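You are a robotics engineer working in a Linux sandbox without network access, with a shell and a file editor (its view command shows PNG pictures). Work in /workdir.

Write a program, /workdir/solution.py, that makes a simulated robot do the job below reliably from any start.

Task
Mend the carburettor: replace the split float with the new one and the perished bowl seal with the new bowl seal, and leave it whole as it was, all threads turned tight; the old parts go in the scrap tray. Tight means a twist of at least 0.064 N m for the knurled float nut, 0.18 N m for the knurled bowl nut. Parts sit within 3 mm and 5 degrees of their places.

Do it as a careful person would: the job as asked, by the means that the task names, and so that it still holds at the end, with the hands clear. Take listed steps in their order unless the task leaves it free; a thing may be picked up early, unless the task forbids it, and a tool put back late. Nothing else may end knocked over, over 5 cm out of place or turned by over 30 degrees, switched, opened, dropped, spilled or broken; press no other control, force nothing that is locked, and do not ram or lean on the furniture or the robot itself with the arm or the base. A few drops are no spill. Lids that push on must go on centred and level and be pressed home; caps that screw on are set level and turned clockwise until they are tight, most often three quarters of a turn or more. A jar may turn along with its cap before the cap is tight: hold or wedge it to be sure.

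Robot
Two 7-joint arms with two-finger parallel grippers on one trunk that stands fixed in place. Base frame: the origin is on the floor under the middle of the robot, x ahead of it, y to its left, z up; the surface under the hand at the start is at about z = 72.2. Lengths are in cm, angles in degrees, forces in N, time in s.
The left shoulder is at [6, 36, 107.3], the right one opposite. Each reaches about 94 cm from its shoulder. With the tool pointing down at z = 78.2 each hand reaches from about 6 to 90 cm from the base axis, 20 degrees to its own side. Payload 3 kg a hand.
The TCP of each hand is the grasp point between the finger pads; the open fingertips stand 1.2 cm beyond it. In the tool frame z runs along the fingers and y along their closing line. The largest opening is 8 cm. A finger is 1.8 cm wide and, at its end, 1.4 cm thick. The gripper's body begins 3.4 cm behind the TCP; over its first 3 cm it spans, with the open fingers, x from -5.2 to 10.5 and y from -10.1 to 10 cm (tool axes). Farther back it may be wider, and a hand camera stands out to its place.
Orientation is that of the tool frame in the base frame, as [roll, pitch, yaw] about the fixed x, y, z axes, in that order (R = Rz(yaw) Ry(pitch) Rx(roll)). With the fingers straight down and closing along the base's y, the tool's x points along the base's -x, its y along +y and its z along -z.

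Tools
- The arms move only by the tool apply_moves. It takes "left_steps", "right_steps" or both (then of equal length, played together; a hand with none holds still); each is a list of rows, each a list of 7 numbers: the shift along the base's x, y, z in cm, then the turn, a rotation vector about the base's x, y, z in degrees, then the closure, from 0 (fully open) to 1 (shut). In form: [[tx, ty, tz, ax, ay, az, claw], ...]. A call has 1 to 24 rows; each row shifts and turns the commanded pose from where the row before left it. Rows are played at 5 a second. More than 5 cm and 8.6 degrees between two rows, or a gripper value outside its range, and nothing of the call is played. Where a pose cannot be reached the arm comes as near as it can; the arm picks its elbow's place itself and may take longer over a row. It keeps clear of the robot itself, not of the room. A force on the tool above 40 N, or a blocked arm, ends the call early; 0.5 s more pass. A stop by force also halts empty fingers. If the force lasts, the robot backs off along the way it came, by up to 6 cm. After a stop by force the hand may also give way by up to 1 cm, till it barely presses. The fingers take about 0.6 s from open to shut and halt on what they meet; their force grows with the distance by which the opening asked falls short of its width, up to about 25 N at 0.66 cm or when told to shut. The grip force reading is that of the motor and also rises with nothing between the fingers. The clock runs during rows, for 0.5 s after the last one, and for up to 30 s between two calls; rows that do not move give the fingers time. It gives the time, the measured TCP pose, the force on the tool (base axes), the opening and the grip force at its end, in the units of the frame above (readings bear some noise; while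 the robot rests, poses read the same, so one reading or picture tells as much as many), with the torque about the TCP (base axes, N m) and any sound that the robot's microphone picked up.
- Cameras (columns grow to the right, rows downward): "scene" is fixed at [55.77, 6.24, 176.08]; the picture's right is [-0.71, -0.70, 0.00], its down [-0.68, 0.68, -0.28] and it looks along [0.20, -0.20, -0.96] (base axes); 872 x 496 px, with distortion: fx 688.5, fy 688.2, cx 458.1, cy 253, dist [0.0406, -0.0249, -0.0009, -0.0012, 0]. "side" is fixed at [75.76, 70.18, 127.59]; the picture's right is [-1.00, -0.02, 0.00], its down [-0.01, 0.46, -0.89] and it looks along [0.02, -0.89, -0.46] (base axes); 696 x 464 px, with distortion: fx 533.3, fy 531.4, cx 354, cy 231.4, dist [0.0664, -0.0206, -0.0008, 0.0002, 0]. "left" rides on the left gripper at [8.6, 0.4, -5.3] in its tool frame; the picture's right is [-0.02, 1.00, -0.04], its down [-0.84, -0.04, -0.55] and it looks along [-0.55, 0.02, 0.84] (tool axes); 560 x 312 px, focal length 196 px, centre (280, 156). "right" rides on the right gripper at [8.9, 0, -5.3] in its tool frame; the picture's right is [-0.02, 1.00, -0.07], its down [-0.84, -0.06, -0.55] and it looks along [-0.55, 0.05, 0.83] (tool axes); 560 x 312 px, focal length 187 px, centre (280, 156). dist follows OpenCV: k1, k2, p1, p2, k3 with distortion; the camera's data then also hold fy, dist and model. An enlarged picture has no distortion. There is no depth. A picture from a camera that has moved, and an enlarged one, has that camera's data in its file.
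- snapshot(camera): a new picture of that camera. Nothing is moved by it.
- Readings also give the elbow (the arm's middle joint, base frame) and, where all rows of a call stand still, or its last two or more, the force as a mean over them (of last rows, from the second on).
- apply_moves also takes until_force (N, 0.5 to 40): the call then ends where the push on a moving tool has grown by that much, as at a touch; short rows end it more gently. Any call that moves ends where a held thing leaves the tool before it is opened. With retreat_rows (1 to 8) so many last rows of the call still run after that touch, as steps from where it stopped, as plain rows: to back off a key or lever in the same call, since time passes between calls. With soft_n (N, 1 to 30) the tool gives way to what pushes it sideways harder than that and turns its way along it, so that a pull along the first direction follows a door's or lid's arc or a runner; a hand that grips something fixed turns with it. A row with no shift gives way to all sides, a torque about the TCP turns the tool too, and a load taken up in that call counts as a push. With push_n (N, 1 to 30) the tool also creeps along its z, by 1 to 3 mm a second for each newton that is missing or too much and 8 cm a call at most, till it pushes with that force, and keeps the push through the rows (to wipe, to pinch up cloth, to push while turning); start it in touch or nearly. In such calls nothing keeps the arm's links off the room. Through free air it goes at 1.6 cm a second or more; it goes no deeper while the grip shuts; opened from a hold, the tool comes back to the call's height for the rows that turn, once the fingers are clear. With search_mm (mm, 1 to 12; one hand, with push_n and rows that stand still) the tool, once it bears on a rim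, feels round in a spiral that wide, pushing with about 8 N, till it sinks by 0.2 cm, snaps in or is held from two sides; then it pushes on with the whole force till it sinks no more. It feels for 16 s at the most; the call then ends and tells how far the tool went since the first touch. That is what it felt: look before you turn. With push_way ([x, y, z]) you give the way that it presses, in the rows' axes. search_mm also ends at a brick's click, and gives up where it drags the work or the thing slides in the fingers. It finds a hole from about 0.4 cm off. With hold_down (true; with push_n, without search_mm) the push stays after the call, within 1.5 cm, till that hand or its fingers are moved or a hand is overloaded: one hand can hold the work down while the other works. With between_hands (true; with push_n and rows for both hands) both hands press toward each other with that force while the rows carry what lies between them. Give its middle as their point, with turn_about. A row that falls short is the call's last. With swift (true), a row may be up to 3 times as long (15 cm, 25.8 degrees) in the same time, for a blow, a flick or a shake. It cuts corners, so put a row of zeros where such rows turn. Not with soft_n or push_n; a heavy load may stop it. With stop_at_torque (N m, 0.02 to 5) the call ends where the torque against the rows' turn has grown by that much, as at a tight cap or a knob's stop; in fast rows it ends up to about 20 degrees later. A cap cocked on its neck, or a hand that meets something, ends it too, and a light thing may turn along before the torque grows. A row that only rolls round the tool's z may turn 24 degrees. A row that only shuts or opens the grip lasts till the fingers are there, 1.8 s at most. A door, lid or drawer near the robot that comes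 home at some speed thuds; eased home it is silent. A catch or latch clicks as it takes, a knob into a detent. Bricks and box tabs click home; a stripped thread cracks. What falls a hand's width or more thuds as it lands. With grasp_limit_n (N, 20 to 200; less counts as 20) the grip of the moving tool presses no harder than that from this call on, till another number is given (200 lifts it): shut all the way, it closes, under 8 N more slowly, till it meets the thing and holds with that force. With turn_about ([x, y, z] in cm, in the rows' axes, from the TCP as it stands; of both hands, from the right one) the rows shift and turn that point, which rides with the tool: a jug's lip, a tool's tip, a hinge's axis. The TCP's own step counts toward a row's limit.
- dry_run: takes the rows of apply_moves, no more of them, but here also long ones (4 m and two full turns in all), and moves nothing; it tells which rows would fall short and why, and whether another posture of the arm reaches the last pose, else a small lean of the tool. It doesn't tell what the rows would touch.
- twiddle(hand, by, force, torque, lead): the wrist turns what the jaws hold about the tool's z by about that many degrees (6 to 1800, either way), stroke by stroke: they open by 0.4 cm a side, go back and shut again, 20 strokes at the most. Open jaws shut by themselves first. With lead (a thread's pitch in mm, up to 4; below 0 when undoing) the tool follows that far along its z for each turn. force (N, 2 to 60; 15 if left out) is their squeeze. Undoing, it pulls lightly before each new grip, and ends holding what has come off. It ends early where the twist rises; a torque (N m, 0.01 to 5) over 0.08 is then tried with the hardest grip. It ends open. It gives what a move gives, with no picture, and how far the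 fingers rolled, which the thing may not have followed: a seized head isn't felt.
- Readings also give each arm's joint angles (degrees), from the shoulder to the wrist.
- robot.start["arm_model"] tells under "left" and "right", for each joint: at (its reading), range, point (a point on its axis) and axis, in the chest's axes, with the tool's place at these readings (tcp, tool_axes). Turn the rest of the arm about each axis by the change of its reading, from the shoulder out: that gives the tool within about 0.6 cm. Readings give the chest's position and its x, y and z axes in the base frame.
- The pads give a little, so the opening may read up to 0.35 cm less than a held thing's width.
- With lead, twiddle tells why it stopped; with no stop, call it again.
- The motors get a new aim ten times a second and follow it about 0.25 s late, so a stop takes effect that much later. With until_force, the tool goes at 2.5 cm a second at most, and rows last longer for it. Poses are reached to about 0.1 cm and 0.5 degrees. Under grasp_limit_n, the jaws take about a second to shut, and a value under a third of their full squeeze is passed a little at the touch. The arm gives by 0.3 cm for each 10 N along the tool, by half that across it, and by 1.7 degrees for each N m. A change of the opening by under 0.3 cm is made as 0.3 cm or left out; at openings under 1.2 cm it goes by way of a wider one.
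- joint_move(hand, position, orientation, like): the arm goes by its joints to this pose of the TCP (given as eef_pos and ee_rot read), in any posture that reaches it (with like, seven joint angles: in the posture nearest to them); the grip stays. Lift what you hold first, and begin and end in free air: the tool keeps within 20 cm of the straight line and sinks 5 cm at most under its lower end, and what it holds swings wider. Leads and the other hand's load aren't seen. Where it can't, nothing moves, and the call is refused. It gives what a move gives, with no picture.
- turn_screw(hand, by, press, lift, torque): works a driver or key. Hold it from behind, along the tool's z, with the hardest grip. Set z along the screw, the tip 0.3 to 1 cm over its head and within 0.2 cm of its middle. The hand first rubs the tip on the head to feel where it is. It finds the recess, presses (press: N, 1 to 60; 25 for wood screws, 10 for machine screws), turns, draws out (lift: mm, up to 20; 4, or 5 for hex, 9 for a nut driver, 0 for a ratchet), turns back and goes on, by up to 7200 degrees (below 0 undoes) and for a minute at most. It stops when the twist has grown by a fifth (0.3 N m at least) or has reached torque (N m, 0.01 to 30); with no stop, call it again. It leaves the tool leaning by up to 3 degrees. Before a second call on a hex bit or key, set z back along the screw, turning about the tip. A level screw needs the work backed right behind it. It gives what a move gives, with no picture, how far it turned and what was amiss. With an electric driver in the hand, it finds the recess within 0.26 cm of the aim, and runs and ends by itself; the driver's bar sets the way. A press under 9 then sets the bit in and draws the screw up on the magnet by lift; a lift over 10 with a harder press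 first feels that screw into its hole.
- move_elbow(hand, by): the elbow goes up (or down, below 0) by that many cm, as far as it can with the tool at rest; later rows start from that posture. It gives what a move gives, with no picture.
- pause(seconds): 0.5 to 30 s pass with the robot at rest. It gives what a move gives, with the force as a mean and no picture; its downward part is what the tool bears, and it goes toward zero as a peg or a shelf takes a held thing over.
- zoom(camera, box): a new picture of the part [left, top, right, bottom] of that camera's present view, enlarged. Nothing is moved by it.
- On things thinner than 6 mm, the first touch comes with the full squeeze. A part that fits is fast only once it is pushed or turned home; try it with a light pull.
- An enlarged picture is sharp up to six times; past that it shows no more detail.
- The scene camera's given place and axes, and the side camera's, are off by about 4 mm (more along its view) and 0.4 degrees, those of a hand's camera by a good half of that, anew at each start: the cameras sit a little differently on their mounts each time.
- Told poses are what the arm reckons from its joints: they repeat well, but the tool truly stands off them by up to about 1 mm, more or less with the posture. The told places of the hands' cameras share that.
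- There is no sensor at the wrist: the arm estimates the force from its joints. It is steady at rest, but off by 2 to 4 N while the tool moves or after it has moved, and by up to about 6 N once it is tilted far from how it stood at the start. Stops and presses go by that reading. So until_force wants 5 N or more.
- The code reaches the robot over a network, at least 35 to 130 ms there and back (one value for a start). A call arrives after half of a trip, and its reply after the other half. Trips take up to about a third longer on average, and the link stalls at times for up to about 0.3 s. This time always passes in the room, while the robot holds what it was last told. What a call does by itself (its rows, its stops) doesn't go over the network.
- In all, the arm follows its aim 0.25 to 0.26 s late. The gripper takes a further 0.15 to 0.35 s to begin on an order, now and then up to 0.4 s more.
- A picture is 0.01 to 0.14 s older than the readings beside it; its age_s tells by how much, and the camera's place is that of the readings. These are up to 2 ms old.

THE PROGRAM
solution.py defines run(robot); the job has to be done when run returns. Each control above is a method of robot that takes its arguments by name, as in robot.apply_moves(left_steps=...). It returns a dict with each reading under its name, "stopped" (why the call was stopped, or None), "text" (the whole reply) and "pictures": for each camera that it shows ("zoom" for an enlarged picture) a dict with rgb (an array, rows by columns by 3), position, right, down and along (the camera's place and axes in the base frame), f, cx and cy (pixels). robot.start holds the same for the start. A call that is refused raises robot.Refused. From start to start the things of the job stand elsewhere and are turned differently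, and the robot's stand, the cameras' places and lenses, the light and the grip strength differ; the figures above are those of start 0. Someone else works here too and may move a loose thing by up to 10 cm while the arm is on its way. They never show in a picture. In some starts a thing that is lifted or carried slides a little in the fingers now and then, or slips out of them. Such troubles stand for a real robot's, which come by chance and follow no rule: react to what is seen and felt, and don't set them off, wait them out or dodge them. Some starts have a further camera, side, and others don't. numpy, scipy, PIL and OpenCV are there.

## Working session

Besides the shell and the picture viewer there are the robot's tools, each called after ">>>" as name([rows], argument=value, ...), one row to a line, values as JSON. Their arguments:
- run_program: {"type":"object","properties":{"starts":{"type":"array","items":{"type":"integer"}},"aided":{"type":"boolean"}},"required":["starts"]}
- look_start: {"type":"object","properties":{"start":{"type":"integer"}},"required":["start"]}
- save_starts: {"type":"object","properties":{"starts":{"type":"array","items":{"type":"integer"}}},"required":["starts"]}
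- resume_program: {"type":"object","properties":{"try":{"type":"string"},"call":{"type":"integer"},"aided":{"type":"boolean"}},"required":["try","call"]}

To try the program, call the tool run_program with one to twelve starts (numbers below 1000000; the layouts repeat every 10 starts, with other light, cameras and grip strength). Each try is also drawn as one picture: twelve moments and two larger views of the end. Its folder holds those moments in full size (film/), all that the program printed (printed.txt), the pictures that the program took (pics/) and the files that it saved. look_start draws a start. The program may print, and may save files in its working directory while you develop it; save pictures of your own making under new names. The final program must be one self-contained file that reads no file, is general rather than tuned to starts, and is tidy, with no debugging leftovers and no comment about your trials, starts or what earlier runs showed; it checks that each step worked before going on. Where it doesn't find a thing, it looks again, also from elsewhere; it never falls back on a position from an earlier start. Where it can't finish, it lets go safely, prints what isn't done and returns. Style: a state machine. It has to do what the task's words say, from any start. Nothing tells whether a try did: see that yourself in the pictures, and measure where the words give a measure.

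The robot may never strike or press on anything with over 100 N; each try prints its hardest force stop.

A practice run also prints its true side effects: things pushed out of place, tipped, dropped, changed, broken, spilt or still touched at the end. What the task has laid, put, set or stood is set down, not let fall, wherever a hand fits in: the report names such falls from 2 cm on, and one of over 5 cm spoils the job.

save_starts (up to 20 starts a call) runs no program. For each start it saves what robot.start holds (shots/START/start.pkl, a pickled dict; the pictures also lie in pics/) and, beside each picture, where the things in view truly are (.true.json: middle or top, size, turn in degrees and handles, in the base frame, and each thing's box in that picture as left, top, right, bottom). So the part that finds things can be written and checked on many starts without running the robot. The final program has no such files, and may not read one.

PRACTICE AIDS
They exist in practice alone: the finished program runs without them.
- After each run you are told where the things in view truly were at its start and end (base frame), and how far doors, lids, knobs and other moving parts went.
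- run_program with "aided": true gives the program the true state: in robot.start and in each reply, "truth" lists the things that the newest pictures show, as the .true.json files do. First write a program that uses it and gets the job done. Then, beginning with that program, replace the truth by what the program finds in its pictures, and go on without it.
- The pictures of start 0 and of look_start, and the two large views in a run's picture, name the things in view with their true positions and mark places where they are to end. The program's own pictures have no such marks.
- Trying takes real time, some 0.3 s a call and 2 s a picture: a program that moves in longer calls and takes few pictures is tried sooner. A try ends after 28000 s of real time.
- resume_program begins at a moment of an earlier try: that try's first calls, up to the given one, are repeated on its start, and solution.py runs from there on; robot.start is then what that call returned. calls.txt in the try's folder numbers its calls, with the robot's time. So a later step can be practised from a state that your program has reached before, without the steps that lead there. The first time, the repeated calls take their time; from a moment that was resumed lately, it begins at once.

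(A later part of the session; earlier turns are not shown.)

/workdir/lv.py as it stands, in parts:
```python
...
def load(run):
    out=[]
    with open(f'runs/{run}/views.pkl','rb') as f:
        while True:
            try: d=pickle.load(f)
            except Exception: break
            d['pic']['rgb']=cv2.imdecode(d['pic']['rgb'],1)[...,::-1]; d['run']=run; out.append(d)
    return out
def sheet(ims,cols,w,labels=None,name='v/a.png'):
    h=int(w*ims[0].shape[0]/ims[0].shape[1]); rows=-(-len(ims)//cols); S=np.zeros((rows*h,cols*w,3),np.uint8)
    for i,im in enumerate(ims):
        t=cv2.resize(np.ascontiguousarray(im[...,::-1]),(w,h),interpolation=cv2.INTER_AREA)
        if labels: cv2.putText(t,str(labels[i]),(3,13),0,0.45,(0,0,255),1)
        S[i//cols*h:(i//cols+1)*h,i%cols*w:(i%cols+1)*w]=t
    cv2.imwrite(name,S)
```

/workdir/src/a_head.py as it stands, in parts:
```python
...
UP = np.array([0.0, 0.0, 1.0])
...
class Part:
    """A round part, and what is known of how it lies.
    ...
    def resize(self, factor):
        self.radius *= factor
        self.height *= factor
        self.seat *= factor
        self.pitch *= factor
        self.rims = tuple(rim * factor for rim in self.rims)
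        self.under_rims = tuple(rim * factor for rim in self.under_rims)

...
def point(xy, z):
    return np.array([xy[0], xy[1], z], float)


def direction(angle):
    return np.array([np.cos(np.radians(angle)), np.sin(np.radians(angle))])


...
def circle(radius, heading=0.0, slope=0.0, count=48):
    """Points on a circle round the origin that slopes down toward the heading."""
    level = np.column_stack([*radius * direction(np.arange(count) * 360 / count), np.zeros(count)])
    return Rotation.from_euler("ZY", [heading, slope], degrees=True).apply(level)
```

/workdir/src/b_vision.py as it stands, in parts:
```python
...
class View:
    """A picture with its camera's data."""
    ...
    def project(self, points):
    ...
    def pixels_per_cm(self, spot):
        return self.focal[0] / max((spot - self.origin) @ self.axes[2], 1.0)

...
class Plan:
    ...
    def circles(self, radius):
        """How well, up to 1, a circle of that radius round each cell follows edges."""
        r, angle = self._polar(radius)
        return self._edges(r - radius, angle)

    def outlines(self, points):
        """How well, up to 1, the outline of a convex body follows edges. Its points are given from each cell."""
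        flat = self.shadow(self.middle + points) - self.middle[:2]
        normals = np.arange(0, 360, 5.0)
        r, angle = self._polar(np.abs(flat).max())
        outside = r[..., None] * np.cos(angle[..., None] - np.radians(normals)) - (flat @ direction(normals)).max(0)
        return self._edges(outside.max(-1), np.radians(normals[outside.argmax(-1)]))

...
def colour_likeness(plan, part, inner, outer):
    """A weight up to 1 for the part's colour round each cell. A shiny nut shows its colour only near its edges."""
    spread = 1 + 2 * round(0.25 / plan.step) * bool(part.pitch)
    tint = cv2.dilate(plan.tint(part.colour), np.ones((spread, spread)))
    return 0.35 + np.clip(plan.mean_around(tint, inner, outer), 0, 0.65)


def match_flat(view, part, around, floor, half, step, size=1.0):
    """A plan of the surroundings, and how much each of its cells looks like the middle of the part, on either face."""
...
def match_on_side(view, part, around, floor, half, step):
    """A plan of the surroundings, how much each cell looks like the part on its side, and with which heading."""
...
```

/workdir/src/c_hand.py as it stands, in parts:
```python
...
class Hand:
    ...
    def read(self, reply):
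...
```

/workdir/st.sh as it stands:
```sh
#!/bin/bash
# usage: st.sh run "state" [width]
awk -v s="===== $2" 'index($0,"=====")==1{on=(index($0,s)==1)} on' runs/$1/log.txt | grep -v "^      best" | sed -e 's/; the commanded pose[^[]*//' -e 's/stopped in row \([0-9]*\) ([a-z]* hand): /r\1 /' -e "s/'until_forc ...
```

>>> run_program(starts=[0,1,2,3,4,5,6,7,8,9], aided=true)

```text
start 0: the program ran to its end; ended at 1861 s after 1340 calls; force stops 0; side effects: none; picture: runs/040_start0/film.png
truly, at the start (base frame, cm): new bowl seal middle [72.4, -37.3, 72.4], turned -91.0 degrees; new float middle [78.5, -31.0, 73.0], turned -96.0 degrees; float bowl middle [71.2, -14.6, 80.7], turned -105.0 degrees; knurled bowl nut middle [71.2, -14.6, 83.9], turned 50.0 degrees; perished bowl seal middle [71.2, -14.6, 78.6], turned -105.0 degrees; carb scrap top [88.2, 11.3, 72.6], turned -113.0 degrees
truly, at the end (base frame, cm): new bowl seal middle [71.2, -14.6, 78.6], turned -73.0 degrees; new float middle [71.1, -14.7, 80.1], turned -141.0 degrees; float bowl middle [71.2, -14.7, 80.7], turned -125.0 degrees; fibre washer middle [71.2, -14.7, 82.9], turned -101.0 degrees; knurled bowl nut middle [65.5, -32.1, 73.0], turned 40.0 degrees; split float middle [85.5, 8.6, 73.3], turned -128.0 degrees; perished bowl seal middle [89.1, 14.4, 72.8], turned 5.0 degrees; carb scrap top [88.1, 11.3, 72.6], turned -113.0 degrees
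186 Trouble in 'scrap the split float': the part slipped out of the fingers
557 Trouble in 'start the bowl nut': the part slipped out of the fingers
718 Trouble in 'start the bowl nut': the bowl nut could not be picked up
790 Trouble in 'start the bowl nut': the bowl nut could not be picked up
825 Trouble in 'start the bowl nut': the right hand was stopped: stopped in row 9 (right hand): the arm was blocked; the commanded pose is now the measured one
1005 Trouble in 'start the bowl nut': the bowl nut could not be picked up
1153 Trouble in 'start the bowl nut': the bowl nut could not be picked up
1339 Trouble in 'start the bowl nut': the bowl nut could not be picked up
Not done: start the bowl nut, tighten the bowl nut, take the hands away
real 2474

start 1: the program ran to its end; ended at 929 s after 474 calls; force stops 0; side effects: none; picture: runs/040_start1/film.png
truly, at the start (base frame, cm): new bowl seal middle [79.2, -23.8, 71.6], turned -63.0 degrees; new float middle [70.2, -28.8, 72.2], turned -82.0 degrees; float bowl middle [74.6, -3.4, 80.2], turned -95.0 degrees; knurled bowl nut middle [74.6, -3.4, 83.5], turned -95.0 degrees; perished bowl seal middle [74.6, -3.4, 78.0], turned -95.0 degrees; carb scrap top [84.7, 21.8, 71.8], turned -111.0 degrees; scrap tray middle [84.7, 21.8, 72.5], turned -111.0 degrees; leaflet middle [100.5, -18.2, 84.2], turned -84.0 degrees
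truly, at the end (base frame, cm): new bowl seal middle [74.6, -3.4, 78.0], turned -28.0 degrees; new float middle [74.6, -3.5, 79.6], turned -63.0 degrees; float bowl middle [74.6, -3.5, 80.3], turned -96.0 degrees; knurled bowl nut middle [74.6, -3.4, 83.5], turned -46.0 degrees; split float middle [82.2, 18.9, 72.6], turned -57.0 degrees; perished bowl seal middle [85.4, 25.1, 72.0], turned -42.0 degrees; carb scrap top [84.8, 21.8, 71.8], turned -111.0 degrees
232 Trouble in 'scrap the perished seal': the fingers shut to 0.0 cm instead of on the perished bowl seal
The carburettor is mended, and the old parts are in the scrap tray.
real 1319

start 2: the program ran to its end; ended at 899 s after 467 calls; force stops 0; side effects: none; picture: runs/040_start2/film.png
truly, at the start (base frame, cm): new bowl seal middle [72.9, -16.9, 72.5], turned -98.0 degrees; new float middle [75.3, 0.1, 73.1], turned -109.0 degrees; float bowl middle [73.9, 9.5, 81.3], turned -87.0 degrees; fibre washer middle [73.9, 9.5, 83.5], turned -87.0 degrees; knurled bowl nut middle [73.9, 9.5, 84.7], turned -17.0 degrees; perished bowl seal middle [73.9, 9.5, 79.0], turned -87.0 degrees; carb scrap top [81.5, 40.5, 72.8], turned -74.0 degrees
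truly, at the end (base frame, cm): new bowl seal middle [73.9, 9.5, 79.0], turned -79.0 degrees; new float middle [73.9, 9.4, 80.6], turned -95.0 degrees; float bowl middle [73.9, 9.4, 81.3], turned -8.0 degrees; fibre washer middle [73.9, 9.5, 83.5], turned -88.0 degrees; knurled bowl nut middle [73.9, 9.5, 84.5], turned 168.0 degrees; split float middle [80.8, 36.5, 73.6], turned 130.0 degrees; perished bowl seal middle [79.4, 43.4, 73.0], turned 137.0 degrees; carb scrap top [81.5, 40.6, 72.8], turned -74.0 degrees
220 Trouble in 'lay on the new seal': the fingers shut to 0.0 cm instead of on the new bowl seal
The carburettor is mended, and the old parts are in the scrap tray.
real 1255

start 3: the program ran to its end; ended at 890 s after 456 calls; force stops 0; side effects: none; picture: runs/040_start3/film.png
truly, at the start (base frame, cm): new bowl seal middle [68.9, -19.8, 73.1], turned -70.0 degrees; new float middle [67.4, -6.0, 73.7], turned -85.0 degrees; float bowl middle [72.3, 8.7, 82.4], turned -88.0 degrees; fibre washer middle [72.3, 8.7, 84.8], turned -88.0 degrees; knurled bowl nut middle [72.3, 8.7, 85.9], turned 173.0 degrees; perished bowl seal middle [72.3, 8.7, 80.0], turned -88.0 degrees; carb scrap top [79.0, 36.0, 73.2], turned -102.0 degrees
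truly, at the end (base frame, cm): new bowl seal middle [72.3, 8.6, 80.0], turned -51.0 degrees; new float middle [72.3, 8.6, 81.7], turned -53.0 degrees; float bowl middle [72.4, 8.7, 82.4], turned -58.0 degrees; fibre washer middle [72.3, 8.7, 84.8], turned -90.0 degrees; knurled bowl nut middle [72.3, 8.7, 85.8], turned 171.0 degrees; split float middle [78.1, 32.3, 74.1], turned 102.0 degrees; perished bowl seal middle [80.3, 39.7, 73.4], turned 110.0 degrees; carb scrap top [79.0, 35.9, 73.2], turned -102.0 degrees
The carburettor is mended, and the old parts are in the scrap tray.
real 1237

start 4: the program ran to its end; ended at 682 s after 353 calls; force stops 0; side effects: none; picture: runs/040_start4/film.png
truly, at the start (base frame, cm): new bowl seal middle [73.2, -4.2, 72.9], turned -104.0 degrees; new float middle [78.4, 13.4, 73.5], turned -132.0 degrees; float bowl middle [72.4, 20.6, 81.8], turned -79.0 degrees; knurled bowl nut middle [72.4, 20.6, 85.1], turned 38.0 degrees; perished bowl seal middle [72.4, 20.6, 79.5], turned -79.0 degrees; carb scrap top [75.2, 51.0, 73.1], turned -67.0 degrees; scrap tray middle [75.2, 51.0, 73.7], turned -67.0 degrees
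truly, at the end (base frame, cm): new bowl seal middle [72.4, 20.5, 79.5], turned -87.0 degrees; new float middle [78.4, 13.4, 73.5], turned -132.0 degrees; float bowl middle [61.8, 62.2, 74.8], turned -92.0 degrees; fibre washer middle [59.8, 46.6, 72.9], turned -55.0 degrees; knurled float nut middle [64.9, 3.0, 73.2], turned 111.0 degrees; knurled bowl nut middle [64.8, 38.1, 73.5], turned -120.0 degrees; split float middle [74.6, 46.7, 73.9], turned 135.0 degrees; perished bowl seal middle [72.7, 53.5, 73.3], turned 148.0 degrees; carb scrap top [75.2, 51.0, 73.1], turned -67.0 degrees
233 Trouble in 'press the new seal home': the new bowl seal lay askew
252 Trouble in 'press the new seal home': the new bowl seal lay askew
272 Trouble in 'press the new seal home': the new bowl seal lay askew
291 Trouble in 'press the new seal home': the new bowl seal lay askew
310 Trouble in 'press the new seal home': the new bowl seal lay askew
330 Trouble in 'press the new seal home': the new bowl seal lay askew
350 Trouble in 'press the new seal home': the new bowl seal lay askew
Not done: press the new seal home, fit the new float, start the float nut, tighten the float nut, fit the bowl, fit the fibre washer, start the bowl nut, tighten the bowl nut, take the hands away
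real 919

start 5: the program ran to its end; ended at 2338 s after 1671 calls; force stops 0; side effects: none; picture: runs/040_start5/film.png
truly, at the start (base frame, cm): new bowl seal middle [77.1, -29.1, 72.7], turned -109.0 degrees; new float middle [64.2, -29.9, 73.3], turned -91.0 degrees; float bowl middle [74.0, -7.5, 81.5], turned -99.0 degrees; fibre washer middle [74.0, -7.5, 83.8], turned -99.0 degrees; knurled bowl nut middle [74.0, -7.5, 84.8], turned -99.0 degrees; perished bowl seal middle [74.0, -7.5, 79.3], turned -99.0 degrees; carb scrap top [88.2, 16.1, 72.9], turned -88.0 degrees; scrap tray middle [88.2, 16.1, 73.7], turned -88.0 degrees
truly, at the end (base frame, cm): new bowl seal middle [74.0, -7.5, 79.3], turned -93.0 degrees; new float middle [74.0, -7.4, 80.9], turned -75.0 degrees; float bowl middle [74.0, -7.5, 81.5], turned -99.0 degrees; fibre washer middle [74.0, -7.5, 83.8], turned -96.0 degrees; knurled bowl nut middle [73.9, -28.5, 73.3], turned -120.0 degrees; split float middle [86.8, 12.5, 73.8], turned -103.0 degrees; perished bowl seal middle [87.8, 19.9, 73.1], turned 17.0 degrees; carb scrap top [88.2, 16.1, 72.9], turned -87.0 degrees
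176 Trouble in 'scrap the split float': the part slipped out of the fingers
654 Trouble in 'start the bowl nut': the fingers shut to 0.0 cm instead of on the bowl nut
926 Trouble in 'start the bowl nut': the bowl nut could not be picked up
955 Trouble in 'start the bowl nut': the part slipped out of the fingers
1209 Trouble in 'start the bowl nut': the part slipped out of the fingers
1272 Trouble in 'start the bowl nut': the right hand was stopped: stopped in row 9 (right hand): the arm was blocked; the commanded pose is now the measured one
1503 Trouble in 'start the bowl nut': the bowl nut could not be picked up
1658 Trouble in 'start the bowl nut': the right hand was stopped: stopped in row 9 (right hand): the arm was blocked; the commanded pose is now the measured one
Not done: start the bowl nut, tighten the bowl nut, take the hands away
real 2953

start 6: the program ran to its end; ended at 609 s after 399 calls; force stops 0; side effects: none; picture: runs/040_start6/film.png
truly, at the start (base frame, cm): new bowl seal middle [70.4, -26.7, 73.0], turned -88.0 degrees; new float middle [78.1, -20.3, 73.6], turned -144.0 degrees; float bowl middle [74.8, -0.8, 82.1], turned -95.0 degrees; fibre washer middle [74.8, -0.8, 84.4], turned -95.0 degrees; knurled bowl nut middle [74.8, -0.8, 85.6], turned 88.0 degrees; perished bowl seal middle [74.8, -0.8, 79.7], turned -95.0 degrees; carb scrap top [85.9, 28.4, 73.1], turned -92.0 degrees
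truly, at the end (base frame, cm): new bowl seal middle [84.4, 32.2, 73.3], turned -158.0 degrees; new float middle [78.6, -20.2, 73.6], turned -144.0 degrees; float bowl middle [66.1, -42.0, 74.9], turned -129.0 degrees; fibre washer middle [78.6, -35.5, 73.0], turned -121.0 degrees; knurled float nut middle [79.7, -44.9, 73.3], turned 161.0 degrees; knurled bowl nut middle [65.0, -17.5, 73.6], turned -150.0 degrees; split float middle [83.6, 25.0, 74.0], turned -33.0 degrees; perished bowl seal middle [75.2, -0.3, 80.1], turned -178.0 degrees; carb scrap top [86.0, 28.4, 73.1], turned -92.0 degrees
196 Trouble in 'take off the perished seal': the part slipped out of the fingers
204 Trouble in 'take off the perished seal': the right hand does not reach [74.8 -0.8 90.9]
208 Trouble in 'take off the perished seal': the right hand does not reach [74.8 -0.8 90.9]
241 Trouble in 'scrap the perished seal': the fingers shut to 0.0 cm instead of on the perished bowl seal
282 Trouble in 'scrap the perished seal': the perished bowl seal is not seen in the tray
356 Trouble in 'scrap the perished seal': the fingers met something on their way to the perished bowl seal
366 Trouble in 'scrap the perished seal': the fingers met something on their way to the perished bowl seal
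376 Trouble in 'scrap the perished seal': the fingers met something on their way to the perished bowl seal
386 Trouble in 'scrap the perished seal': the fingers met something on their way to the perished bowl seal
396 Trouble in 'scrap the perished seal': the fingers met something on their way to the perished bowl seal
Not done: scrap the perished seal, lay on the new seal, press the new seal home, fit the new float, start the float nut, tighten the float nut, fit the bowl, fit the fibre washer, start the bowl nut, tighten the bowl nut, take the hands away
real 868

start 7: the program ran to its end; ended at 2077 s after 1448 calls; force stops 0; side effects: none; picture: runs/040_start7/film.png
truly, at the start (base frame, cm): new bowl seal middle [73.5, -24.8, 73.2], turned -85.0 degrees; new float middle [65.0, -23.9, 73.8], turned -87.0 degrees; float bowl middle [72.6, -8.5, 82.5], turned -99.0 degrees; fibre washer middle [72.6, -8.5, 85.0], turned -99.0 degrees; knurled bowl nut middle [72.6, -8.5, 86.1], turned 164.0 degrees; perished bowl seal middle [72.6, -8.5, 80.1], turned -99.0 degrees; carb scrap top [87.3, 18.7, 73.3], turned -83.0 degrees
truly, at the end (base frame, cm): new bowl seal middle [72.7, -8.5, 80.1], turned -114.0 degrees; new float middle [72.7, -8.4, 81.8], turned -176.0 degrees; float bowl middle [72.7, -8.5, 82.5], turned -99.0 degrees; fibre washer middle [72.6, -8.5, 85.0], turned -94.0 degrees; knurled bowl nut middle [71.5, -30.7, 73.8], turned -39.0 degrees; split float middle [85.1, 15.5, 74.2], turned -34.0 degrees; perished bowl seal middle [85.6, 22.6, 73.5], turned -117.0 degrees; carb scrap top [87.3, 18.7, 73.3], turned -83.0 degrees
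512 Trouble in 'start the bowl nut': the part slipped out of the fingers
731 Trouble in 'start the bowl nut': the part slipped out of the fingers
963 Trouble in 'start the bowl nut': the part slipped out of the fingers
1035 Trouble in 'start the bowl nut': the right hand was stopped: stopped in row 9 (right hand): the arm was blocked; the commanded pose is now the measured one
1316 Trouble in 'start the bowl nut': the bowl nut could not be picked up
1342 Trouble in 'start the bowl nut': the part slipped out of the fingers
1435 Trouble in 'start the bowl nut': the right hand was stopped: stopped in row 9 (right hand): the arm was blocked; the commanded pose is now the measured one
Not done: start the bowl nut, tighten the bowl nut, take the hands away
real 2622

start 8: the program ran to its end; ended at 2965 s after 2017 calls; force stops 0; side effects: none; picture: runs/040_start8/film.png
truly, at the start (base frame, cm): new bowl seal middle [68.2, -29.1, 71.7], turned -69.0 degrees; new float middle [84.3, -12.5, 72.3], turned -110.0 degrees; float bowl middle [73.8, 0.5, 80.6], turned -95.0 degrees; knurled bowl nut middle [73.8, 0.5, 83.9], turned -95.0 degrees; perished bowl seal middle [73.8, 0.5, 78.3], turned -95.0 degrees; carb scrap top [84.0, 27.1, 71.9], turned -103.0 degrees
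truly, at the end (base frame, cm): 
672 Trouble in 'start the bowl nut': the bowl nut could not be picked up
911 Trouble in 'start the bowl nut': the bowl nut could not be picked up
1099 Trouble in 'start the bowl nut': the bowl nut could not be picked up
1241 Trouble in 'start the bowl nut': the bowl nut could not be picked up
1500 Trouble in 'start the bowl nut': the bowl nut could not be picked up
1751 Trouble in 'start the bowl nut': the bowl nut could not be picked up
2016 Trouble in 'start the bowl nut': the bowl nut could not be picked up
Not done: start the bowl nut, tighten the bowl nut, take the hands away
real 3599

start 9: the program ran to its end; ended at 934 s after 479 calls; force stops 0; side effects: none; picture: runs/040_start9/film.png
truly, at the start (base frame, cm): new bowl seal middle [80.2, -4.8, 71.2], turned -112.0 degrees; new float middle [70.8, -2.6, 71.8], turned -96.0 degrees; float bowl middle [73.7, 13.8, 80.0], turned -84.0 degrees; fibre washer middle [73.7, 13.8, 82.3], turned -84.0 degrees; knurled bowl nut middle [73.7, 13.8, 83.4], turned -76.0 degrees; perished bowl seal middle [73.7, 13.8, 77.7], turned -84.0 degrees; carb scrap top [81.5, 43.9, 71.4], turned -90.0 degrees
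truly, at the end (base frame, cm): new bowl seal middle [73.8, 13.7, 77.7], turned -83.0 degrees; new float middle [73.8, 13.7, 79.4], turned -49.0 degrees; float bowl middle [73.8, 13.8, 80.0], turned -13.0 degrees; fibre washer middle [73.8, 13.7, 82.3], turned -85.0 degrees; knurled bowl nut middle [73.7, 13.8, 83.3], turned 178.0 degrees; split float middle [80.0, 40.0, 72.2], turned 115.0 degrees; perished bowl seal middle [80.8, 47.0, 71.6], turned -146.0 degrees; carb scrap top [81.5, 43.9, 71.4], turned -90.0 degrees
257 Trouble in 'fit the new float': the fingers shut to 0.0 cm instead of on the new float
The carburettor is mended, and the old parts are in the scrap tray.
real 1282
```

```bash
cd /workdir && for s in 0 5 7 8; do echo "--- $s"; grep -n "SPOT bowl nut" runs/040_start$s/log.txt | head -8 | cut -c1-120; done; for s in 1 2 3 9; do echo "--- $s"; grep -n "SPOT bowl nut" runs/040_start$s/log.txt | head -8 | cut -c1-120; done
```

```text
--- 0
114:   SPOT bowl nut 0.6 table [63.53, -31.56] floor 0.0  130 err [0.0, 0.0]
517:   SPOT bowl nut 0.63 table [63.81, -31.21] floor 0.0  140 err [-0.11, 0.02]
540:   SPOT bowl nut 0.62 table [61.71, -29.51] floor 0.0  130 err [-0.11, 0.02]
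545:   SPOT bowl nut 0.62 table [61.64, -29.37] floor 0.0 U None err [-0.11, 0.02]
550:   SPOT bowl nut 0.87 table [61.64, -29.37] floor 0.0 U None err [-0.11, 0.02]
562:   SPOT bowl nut 0.68 table [67.71, -35.13] floor 0.0 U None err [-0.11, 0.02]
567:   SPOT bowl nut 0.67 table [67.71, -35.13] floor 0.0 U None err [-0.11, 0.02]
582:   SPOT bowl nut 0.61 table [68.06, -34.5] floor 0.0  90 err [-0.11, 0.02]
--- 5
114:   SPOT bowl nut 0.67 table [70.35, -38.16] floor 0.0  0 err [0.0, 0.0]
522:   SPOT bowl nut 0.7 table [70.28, -37.95] floor 0.0  None err [0.03, 0.1]
541:   SPOT bowl nut 0.59 table [70.28, -38.09] floor 0.0  70 err [0.03, 0.1]
555:   SPOT bowl nut 0.59 table [70.07, -38.3] floor 0.0  60 err [0.03, 0.1]
570:   SPOT bowl nut 0.64 table [70.28, -38.23] floor 0.0  80 err [0.03, 0.1]
576:   SPOT bowl nut 0.61 table [70.28, -38.3] floor 0.0  80 err [0.03, 0.1]
590:   SPOT bowl nut 0.77 table [70.42, -37.6] floor 0.0 U None err [0.03, 0.1]
595:   SPOT bowl nut 0.77 table [70.42, -37.67] floor 0.0 U None err [0.03, 0.1]
--- 7
96:   SPOT bowl nut 0.65 table [67.73, -34.87] floor 0.0  10 err [0.0, 0.0]
462:   SPOT bowl nut 0.71 table [67.59, -34.73] floor 0.0  None err [-0.09, 0.08]
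481:   SPOT bowl nut 0.59 table [67.48, -35.1] floor 0.0  70 err [-0.09, 0.08]
487:   SPOT bowl nut 0.6 table [67.34, -35.03] floor 0.0  60 err [-0.09, 0.08]
515:   SPOT bowl nut 0.6 table [67.87, -35.28] floor 0.0  70 err [-0.09, 0.08]
521:   SPOT bowl nut 0.6 table [67.87, -35.21] floor 0.0  70 err [-0.09, 0.08]
535:   SPOT bowl nut 0.74 table [68.08, -34.37] floor 0.0 U None err [-0.09, 0.08]
540:   SPOT bowl nut 0.71 table [68.08, -34.44] floor 0.0 U None err [-0.09, 0.08]
--- 8
116:   SPOT bowl nut 0.61 table [71.35, -18.17] floor 0.0  120 err [0.0, 0.0]
502:   SPOT bowl nut 0.62 table [71.05, -18.26] floor 0.0  120 err [-0.09, -0.25]
524:   SPOT bowl nut 0.7 table [70.24, -15.18] floor 0.0 U None err [-0.09, -0.25]
529:   SPOT bowl nut 0.91 table [70.24, -15.11] floor 0.0 U None err [-0.09, -0.25]
541:   SPOT bowl nut 0.72 table [72.43, -21.92] floor 0.0 U None err [-0.09, -0.25]
546:   SPOT bowl nut 0.72 table [72.36, -21.92] floor 0.0 U None err [-0.09, -0.25]
561:   SPOT bowl nut 0.69 table [72.78, -21.15] floor 0.0  100 err [-0.09, -0.25]
567:   SPOT bowl nut 0.68 table [72.85, -21.15] floor 0.0  100 err [-0.09, -0.25]
--- 1
110:   SPOT bowl nut 0.62 table [65.89, -19.64] floor 0.0  None err [0.0, 0.0]
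502:   SPOT bowl nut 0.79 table [65.75, -19.5] floor 0.0  None err [-0.05, 0.16]
--- 2
106:   SPOT bowl nut 0.74 table [69.27, 27.67] floor 0.0  None err [0.0, 0.0]
503:   SPOT bowl nut 0.74 table [69.2, 27.81] floor 0.0  None err [-0.07, -0.12]
--- 3
95:   SPOT bowl nut 0.62 table [63.47, 26.23] floor 0.0  None err [0.0, 0.0]
474:   SPOT bowl nut 0.63 table [63.47, 26.16] floor 0.0  None err [0.13, -0.0]
--- 9
96:   SPOT bowl nut 0.68 table [67.37, 31.49] floor 0.0  None err [0.0, 0.0]
512:   SPOT bowl nut 0.69 table [66.95, 31.28] floor 0.0  None err [0.38, -0.27]
```

```bash
cd /workdir && ./st.sh 040_start8 "start the bowl nut" 220 | head -50; cat lv.py
```

```text
===== start the bowl nut call 406 axis [73.8,0.52] table 71.56 size 1.062 front 176.0 real 1116
407 810.3 move<hover<approach R n12 d[-2.46,-18.67,-0.01] o4.0  p [71.24,-18.15,89.25] a [119.9,-0.2,-0.5] F [0.4,0.8,1.1] w 4.05 g 0.1  
408 snapshot look<spot_part<spot_part {'camera': 'right'} 
409 zoom look_closer<examine<spot_part {'camera': 'right','box': [168,69,349,170]} 
410 zoom look_closer<examine<spot_part {'camera': 'right','box': [172,74,352,174]} 
411 zoom look_closer<examine<spot_part {'camera': 'right','box': [172,74,352,174]} 
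412 zoom look_closer<examine<spot_part {'camera': 'right','box': [105,147,255,231]} 
   SPOT bowl nut 0.62 table [71.05,-18.26] floor 0.0  120 err [-0.09,-0.25]
413 813.7 move<tip_over<fetch R n5 d[-0.13,-0.28,-12.41] o4.0  p [71.14,-18.55,76.9] a [120.1,23.0,0.1] F [-0.6,-0.4,1.2] w 4.05 g 0.1  
414 817.4 feel<lower<tip_over R n15 d[0.01,0.05,-3.55] o4.0 {uf: 5.0} p [71.12,-18.47,73.24] a [120.0,23.0,0.1] F [1.0,0.1,0.5] w 4.05 g 0.1  
415 818.6 grip<hold<tip_over R n1 d[0.0,0.0,0.0] o0.0  p [71.12,-18.47,73.25] a [120.0,23.0,0.1] F [1.0,0.0,0.6] w 2.44 g 38.9   [knurled bowl nut [70.8,-18.0,72.3] t0 y-115.0]
416 819.5 move<tip_over<fetch R n1 d[0.03,0.02,1.55] o0.0  p [71.16,-18.51,74.74] a [119.8,23.1,0.6] F [-0.8,0.2,0.5] w 2.44 g 39.2   [knurled bowl nut [70.8,-18.0,73.8] t1 y-116.0]
417 821.9 move<tip_over<fetch R n9 d[-0.3,0.55,-0.08] o0.0  p [70.91,-18.01,74.76] a [120.1,-45.2,0.0] F [0.2,0.3,-0.2] w 2.44 g 39.1   [knurled bowl nut [71.2,-18.6,73.8] t68 y-136.0]
418 824.3 feel<lower<tip_over R n15 d[0.03,-0.04,-2.17] o0.0 {uf: 5.0} p [70.92,-17.94,73.89] a [120.2,-45.2,0.1] F [-0.3,1.2,0.4] w 2.44 g 38.6 r9 TOUCH[knurled bowl nut [71.2,-18.5,73.0] t68 y-136.0]
419 825.7 feel<lower<tip_over R n9 d[-0.01,-0.07,-1.33] o0.0 {uf: 5.0} p [70.92,-17.93,73.89] a [120.2,-45.2,0.1] F [-0.3,0.9,0.6] w 2.44 g 38.8 r3 TOUCH
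420 827.1 grip<release<tip_over R n1 d[0.0,0.0,0.0] o3.3  p [70.92,-17.93,73.89] a [120.2,-45.2,0.1] F [-0.2,0.9,0.6] w 3.34 g 0.1  
421 829.1 move<rise<hover R n7 d[0.0,0.0,15.32] o3.3  p [70.85,-17.94,89.14] a [120.3,-45.1,0.2] F [0.5,1.2,1.2] w 3.34 g 0.0  
422 831.0 move<hover<tip_over R n6 d[0.17,-0.32,0.03] o3.3  p [71.07,-18.28,89.32] a [120.1,0.2,-0.2] F [0.6,0.3,0.7] w 3.34 g 0.0  
423 snapshot look<spot_part<spot_part {'camera': 'right'} 
424 zoom look_closer<examine<spot_part {'camera': 'right','box': [168,69,349,170]} 
425 zoom look_closer<examine<spot_part {'camera': 'right','box': [167,98,335,192]} 
426 zoom look_closer<examine<spot_part {'camera': 'right','box': [87,135,243,222]} 
   SPOT bowl nut 0.7 table [70.24,-15.18] floor 0.0 U None err [-0.09,-0.25]
427 835.0 move<hover<approach R n10 d[-0.82,3.09,-0.05] o4.4  p [70.26,-15.15,89.16] a [47.7,0.1,0.0] F [-0.6,-0.5,0.9] w 4.44 g 0.0  
428 snapshot look<spot_part<spot_part {'camera': 'right'} 
429 zoom look_closer<examine<spot_part {'camera': 'right','box': [171,67,346,165]} 
   SPOT bowl nut 0.91 table [70.24,-15.11] floor 0.0 U None err [-0.09,-0.25]
430 837.3 move<pick<shift R n7 d[-0.01,0.05,-13.61] o4.4  p [70.28,-15.1,75.6] a [47.9,-0.1,0.0] F [-0.1,0.8,2.1] w 4.44 g 0.1  
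431 840.1 feel<lower<pick R n11 d[-0.02,-0.01,-2.66] o4.4 {uf: 5.0} p [70.2,-15.06,72.95] a [47.9,-0.1,0.0] F [-0.6,0.1,0.4] w 4.44 g 0.0  
432 842.0 grip<hold<pick R n1 d[0.0,0.0,0.0] o0.0  p [70.2,-15.05,72.97] a [47.9,-0.1,0.0] F [-0.9,0.2,0.6] w 2.44 g 39.4   [knurled bowl nut [70.1,-15.1,72.3] t180 y156.0]
433 843.2 move<carry<set_down R n1 d[-0.01,0.02,2.38] o0.0  p [70.22,-15.08,75.34] a [47.9,-0.1,0.0] F [-0.7,0.5,1.3] w 2.44 g 38.8   [knurled bowl nut [70.1,-15.2,74.7] t180 y156.0]
434 846.0 carry<set_down<put_aside R n10 d[2.09,-6.84,-0.0] o0.0  p [72.31,-21.82,75.33] a [102.0,-0.1,0.2] F [-0.8,-0.5,0.0] w 2.44 g 39.2   [knurled bowl nut [72.3,-22.0,74.7] t180 y-150.0]
435 849.8 feel<lower<set_down R n19 d[-0.0,-0.04,-3.6] o0.0 {uf: 5.0} p [72.43,-21.92,72.94] a [101.5,0.1,0.2] F [-0.5,-0.4,1.1] w 2.44 g 39.0 r16 TOUCH[knurled bowl nut [72.4,-22.0,72.3] t180 y-150.0]
436 851.0 grip<release<put_aside R n1 d[0.0,0.0,0.0] o3.3  p [72.37,-21.85,72.97] a [102.0,0.1,0.2] F [-0.1,0.1,0.6] w 3.34 g 0.1  
437 853.0 move<rise<put_aside R n7 d[-0.03,0.04,16.26] o3.3  p [72.33,-21.86,89.11] a [102.0,0.1,0.2] F [-0.2,0.3,0.1] w 3.34 g 0.1  
438 snapshot look<spot_part<spot_part {'camera': 'right'} 
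439 zoom look_closer<examine<spot_part {'camera': 'right','box': [169,67,345,165]} 
   SPOT bowl nut 0.72 table [72.43,-21.92] floor 0.0 U None err [-0.09,-0.25]
440 854.6 move<hover<approach R n1 d[0.08,-0.06,0.05] o4.0  p [72.4,-21.91,89.23] a [102.1,-0.3,-0.1] F [-0.3,-0.7,0.7] w 4.05 g 0.1  
441 snapshot look<spot_part<spot_part {'camera': 'right'} 
442 zoom look_closer<examine<spot_part {'camera': 'right','box': [171,68,346,166]} 
   SPOT bowl nut 0.72 table [72.36,-21.92] floor 0.0 U None err [-0.09,-0.25]
443 856.5 move<tip_over<fetch R n5 d[0.03,-0.39,-13.35] o4.0  p [72.45,-22.27,75.89] a [101.7,23.2,0.0] F [0.1,0.5,0.9] w 4.05 g 0.1  
444 859.3 feel<lower<tip_over R n11 d[-0.0,-0.02,-2.6] o4.0 {uf: 5.0} p [72.49,-22.35,73.25] a [101.6,23.1,0.1] F [-1.4,-0.4,2.4] w 4.05 g 0.0  
445 860.6 grip<hold<tip_over R n1 d[0.0,0.0,0.0] o0.0  p [72.5,-22.35,73.27] a [101.7,23.1,0.0] F [-1.1,0.0,2.7] w 2.4 g 39.3   [knurled bowl nut [72.4,-21.9,72.3] t180 y-150.0]
446 861.4 move<tip_over<fetch R n1 d[-0.04,0.04,1.51] o0.0  p [72.34,-22.3,74.68] a [101.7,23.1,0.1] F [0.7,-1.1,0.3] w 2.4 g 38.8   [knurled bowl nut [72.2,-21.9,73.7] t180 y-150.0]
447 863.8 move<tip_over<fetch R n9 d[-0.18,1.08,-0.16] o0.0  p [72.25,-21.27,74.61] a [102.2,-45.1,0.1] F [0.1,-0.5,0.7] w 2.4 g 38.9   [knurled bowl nut [72.4,-22.0,73.9] t112 y-161.0]
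448 866.3 feel<lower<tip_over R n14 d[0.02,-0.02,-2.03] o0.0 {uf: 5.0} p [72.24,-21.22,73.63] a [102.2,-44.9,0.2] F [0.2,1.9,2.4] w 2.4 g 39.1 r9 TOUCH[knurled bowl nut [72.4,-21.9,72.9] t112 y-161.0]
449 867.5 feel<lower<tip_over R n8 d[0.01,-0.05,-1.07] o0.0 {uf: 5.0} p [72.24,-21.21,73.63] a [102.2,-44.9,0.2] F [-0.1,1.7,2.5] w 2.4 g 39.3 r3 TOUCH
450 869.0 grip<release<tip_over R n1 d[0.0,0.0,0.0] o3.3  p [72.24,-21.21,73.63] a [102.2,-44.9,0.2] F [-0.1,1.9,2.2] w 3.3 g 0.0   [knurled bowl nut [72.6,-21.3,72.8] t90 y-170.0]
import pickle,cv2,numpy as np
def load(run):
    out=[]
    with open(f'runs/{run}/views.pkl','rb') as f:
        while True:
            try: d=pickle.load(f)
            except Exception: break
            d['pic']['rgb']=cv2.imdecode(d['pic']['rgb'],1)[...,::-1]; d['run']=run; out.append(d)
    return out
def sheet(ims,cols,w,labels=None,name='v/a.png'):
    h=int(w*ims[0].shape[0]/ims[0].shape[1]); rows=-(-len(ims)//cols); S=np.zeros((rows*h,cols*w,3),np.uint8)
    for i,im in enumerate(ims):
        t=cv2.resize(np.ascontiguousarray(im[...,::-1]),(w,h),interpolation=cv2.INTER_AREA)
        if labels: cv2.putText(t,str(labels[i]),(3,13),0,0.45,(0,0,255),1)
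        S[i//cols*h:(i//cols+1)*h,i%cols*w:(i%cols+1)*w]=t
    cv2.imwrite(name,S)
```

```bash
cd /workdir && cat > tn.py <<'E'
import sys,pickle
from lv import *
D=[]
for s in range(10):
    for d in load(f'040_start{s}'):
        if d['kind']=='zoom' and d['part'] in('bowl nut','float nut','float bowl','new float','split float','fibre washer','new bowl seal','perished bowl seal'):
            D.append(d)
print(len(D))
exec(open('src/a_head.py').read()+open('src/b_vision.py').read())
N={'bowl nut':'knurled bowl nut','float nut':'knurled float nut'}
K=[]
for d in D:
    t=d['truth'].get(N.get(d['part'],d['part']))
    if not t: continue
    v=View(d['pic']); px=v.project(np.array(t[0]))
    if np.all(np.abs(px/v.size-0.5)<0.12):
        d['t']=t; K.append(d)
print(len(K))
from collections import Counter
print(Counter((d['part'],int(round((d['t'][1] or 0)/45))) for d in K))
for d in K: d['pic']['rgb']=np.ascontiguousarray(d['pic']['rgb'])
pickle.dump(K,open('/tmp/k40.pkl','wb'))
E
python3 tn.py
cat > tn2.py <<'E'
import pickle
from lv import *
exec(open('src/a_head.py').read()+open('src/b_vision.py').read())
K=pickle.load(open('/tmp/k40.pkl','rb'))
def crop(d,r=2.2):
    v=View(d['pic']); c=np.array(d['t'][0]); px=v.project(c); s=v.pixels_per_cm(c)*r
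    return cv2.getRectSubPix(d['pic']['rgb'],(int(2*s),int(2*s)),tuple(map(float,px)))
ims=[];lab=[]
for cls in (0,2,4):
    L=[d for d in K if d['part']=='bowl nut' and int(round(d['t'][1]/45))==cls]
    if cls==0:
        seen=set(); L=[d for d in L if not (d['run'] in seen or seen.add(d['run']))]+L[5::len(L)//6][:6]
    else: L=L[::len(L)//8][:8]
    for d in L: ims.append(crop(d)); lab.append(f"{d['run'][-1]}:{d['n']} t{d['t'][1]}")
sheet(ims,8,170,lab)
E
python3 tn2.py
```

```text
1444
1120
Counter({('bowl nut', 0): 535, ('bowl nut', 2): 272, ('bowl nut', 4): 160, ('perished bowl seal', 0): 29, ('split float', 0): 28, ('new float', 0): 21, ('new bowl seal', 0): 19, ('fibre washer', 0): 18, ('float bowl', 0): 18, ('float nut', 0): 18, ('bowl nut', 3): 2})
```

View /workdir/v/a.png

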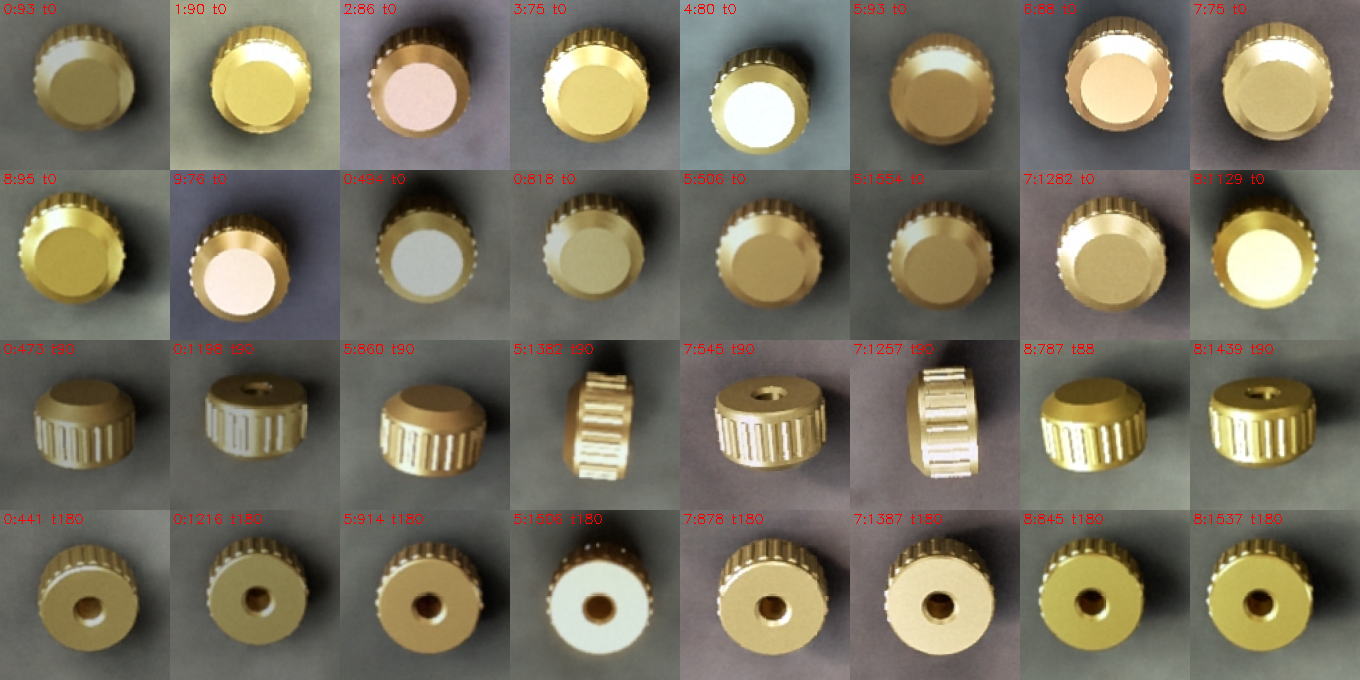

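```bash
cd /workdir && nproc && cat > tn3.py <<'E'
import pickle
from lv import *
from multiprocessing import Pool
exec(open('src/a_head.py').read()+open('src/b_vision.py').read())
cv2.setNumThreads(1)
K=pickle.load(open('/tmp/k40.pkl','rb'))
L=[d for d in K if d['part']=='bowl nut']
L=[d for i,d in enumerate(L) if i%7==0 or d['run'][-1] in '123469']
def f(d):
    v=View(d['pic']); k=d['size']; c=np.array(d['t'][0])
    part=Part("bowl nut", "brass", 1.18, 1.5, 10.88, (1.15, 0.85), (1.12, 0.35), pitch=0.1); part.resize(k)
    plan,s=match_flat(v,part,c[:2],d['table'],2.0,0.07)
    col=colour_likeness(plan,part,part.rims[1],part.rims[0])
    out={'old':s.max()}
    for r1,r2,dz in [(1.15,0.85,0.4),(1.15,0.8,0.4),(1.15,0.77,0.4),(1.15,0.74,0.4),(1.12,0.77,0.4),(1.18,0.77,0.4),(1.15,0.77,0.3),(1.15,0.77,0.5)]:
        sc=np.average([plan.outlines(circle(r1*k)-dz*k*UP),plan.circles(r2*k)],0,np.sqrt([r1,r2]))*col
        out[(r1,r2,dz)]=sc.max()
    p2,s2,h=match_on_side(v,part,c[:2],d['table'],2.0,0.07); out['side']=s2.max()
    like=colour_likeness(p2,part,0,part.height/2)
    sc=np.max([p2.outlines(np.vstack([circle(r*k,hd,90)+point(direction(hd)*e*k,0) for r,e in((1.17,-0.75),(1.17,0.35),(0.77,0.75))])) for hd in range(0,360,10)],0)*like
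    out['side2']=sc.max()
    return int(round(d['t'][1]/45)),out
with Pool(8) as P: R=P.map(f,L)
for key in R[0][1]:
    print(key,[ (c,np.round(np.quantile([o[key] for cc,o in R if cc==c],[0,.1,.5,1]),2).tolist()) for c in(0,2,4)])
E
time python3 tn3.py
```

```text
2
old [(0, [0.43, 0.45, 0.49, 0.78]), (2, [0.1, 0.37, 0.4, 0.51]), (4, [0.63, 0.67, 0.7, 0.89])]
(1.15, 0.85, 0.4) [(0, [0.51, 0.54, 0.59, 0.82]), (2, [0.31, 0.41, 0.46, 0.54]), (4, [0.41, 0.43, 0.44, 0.52])]
(1.15, 0.8, 0.4) [(0, [0.47, 0.49, 0.57, 0.8]), (2, [0.3, 0.39, 0.43, 0.53]), (4, [0.39, 0.4, 0.41, 0.49])]
(1.15, 0.77, 0.4) [(0, [0.44, 0.46, 0.51, 0.73]), (2, [0.29, 0.38, 0.43, 0.52]), (4, [0.39, 0.4, 0.41, 0.49])]
(1.15, 0.74, 0.4) [(0, [0.41, 0.43, 0.47, 0.65]), (2, [0.3, 0.38, 0.42, 0.51]), (4, [0.41, 0.41, 0.42, 0.5])]
(1.12, 0.77, 0.4) [(0, [0.4, 0.42, 0.46, 0.72]), (2, [0.29, 0.38, 0.42, 0.52]), (4, [0.36, 0.38, 0.4, 0.45])]
(1.18, 0.77, 0.4) [(0, [0.49, 0.5, 0.57, 0.75]), (2, [0.31, 0.4, 0.44, 0.52]), (4, [0.42, 0.42, 0.44, 0.52])]
(1.15, 0.77, 0.3) [(0, [0.43, 0.45, 0.5, 0.75]), (2, [0.29, 0.38, 0.42, 0.5]), (4, [0.38, 0.4, 0.41, 0.49])]
(1.15, 0.77, 0.5) [(0, [0.44, 0.46, 0.5, 0.72]), (2, [0.31, 0.38, 0.43, 0.55]), (4, [0.42, 0.43, 0.45, 0.54])]
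side [(0, [0.49, 0.54, 0.58, 0.69]), (2, [0.13, 0.57, 0.62, 0.71]), (4, [0.5, 0.51, 0.55, 0.65])]
side2 [(0, [0.55, 0.61, 0.67, 0.77]), (2, [0.47, 0.6, 0.7, 0.76]), (4, [0.59, 0.66, 0.69, 0.8])]
real	0m33.606s
user	1m4.506s
sys	0m0.947s
```

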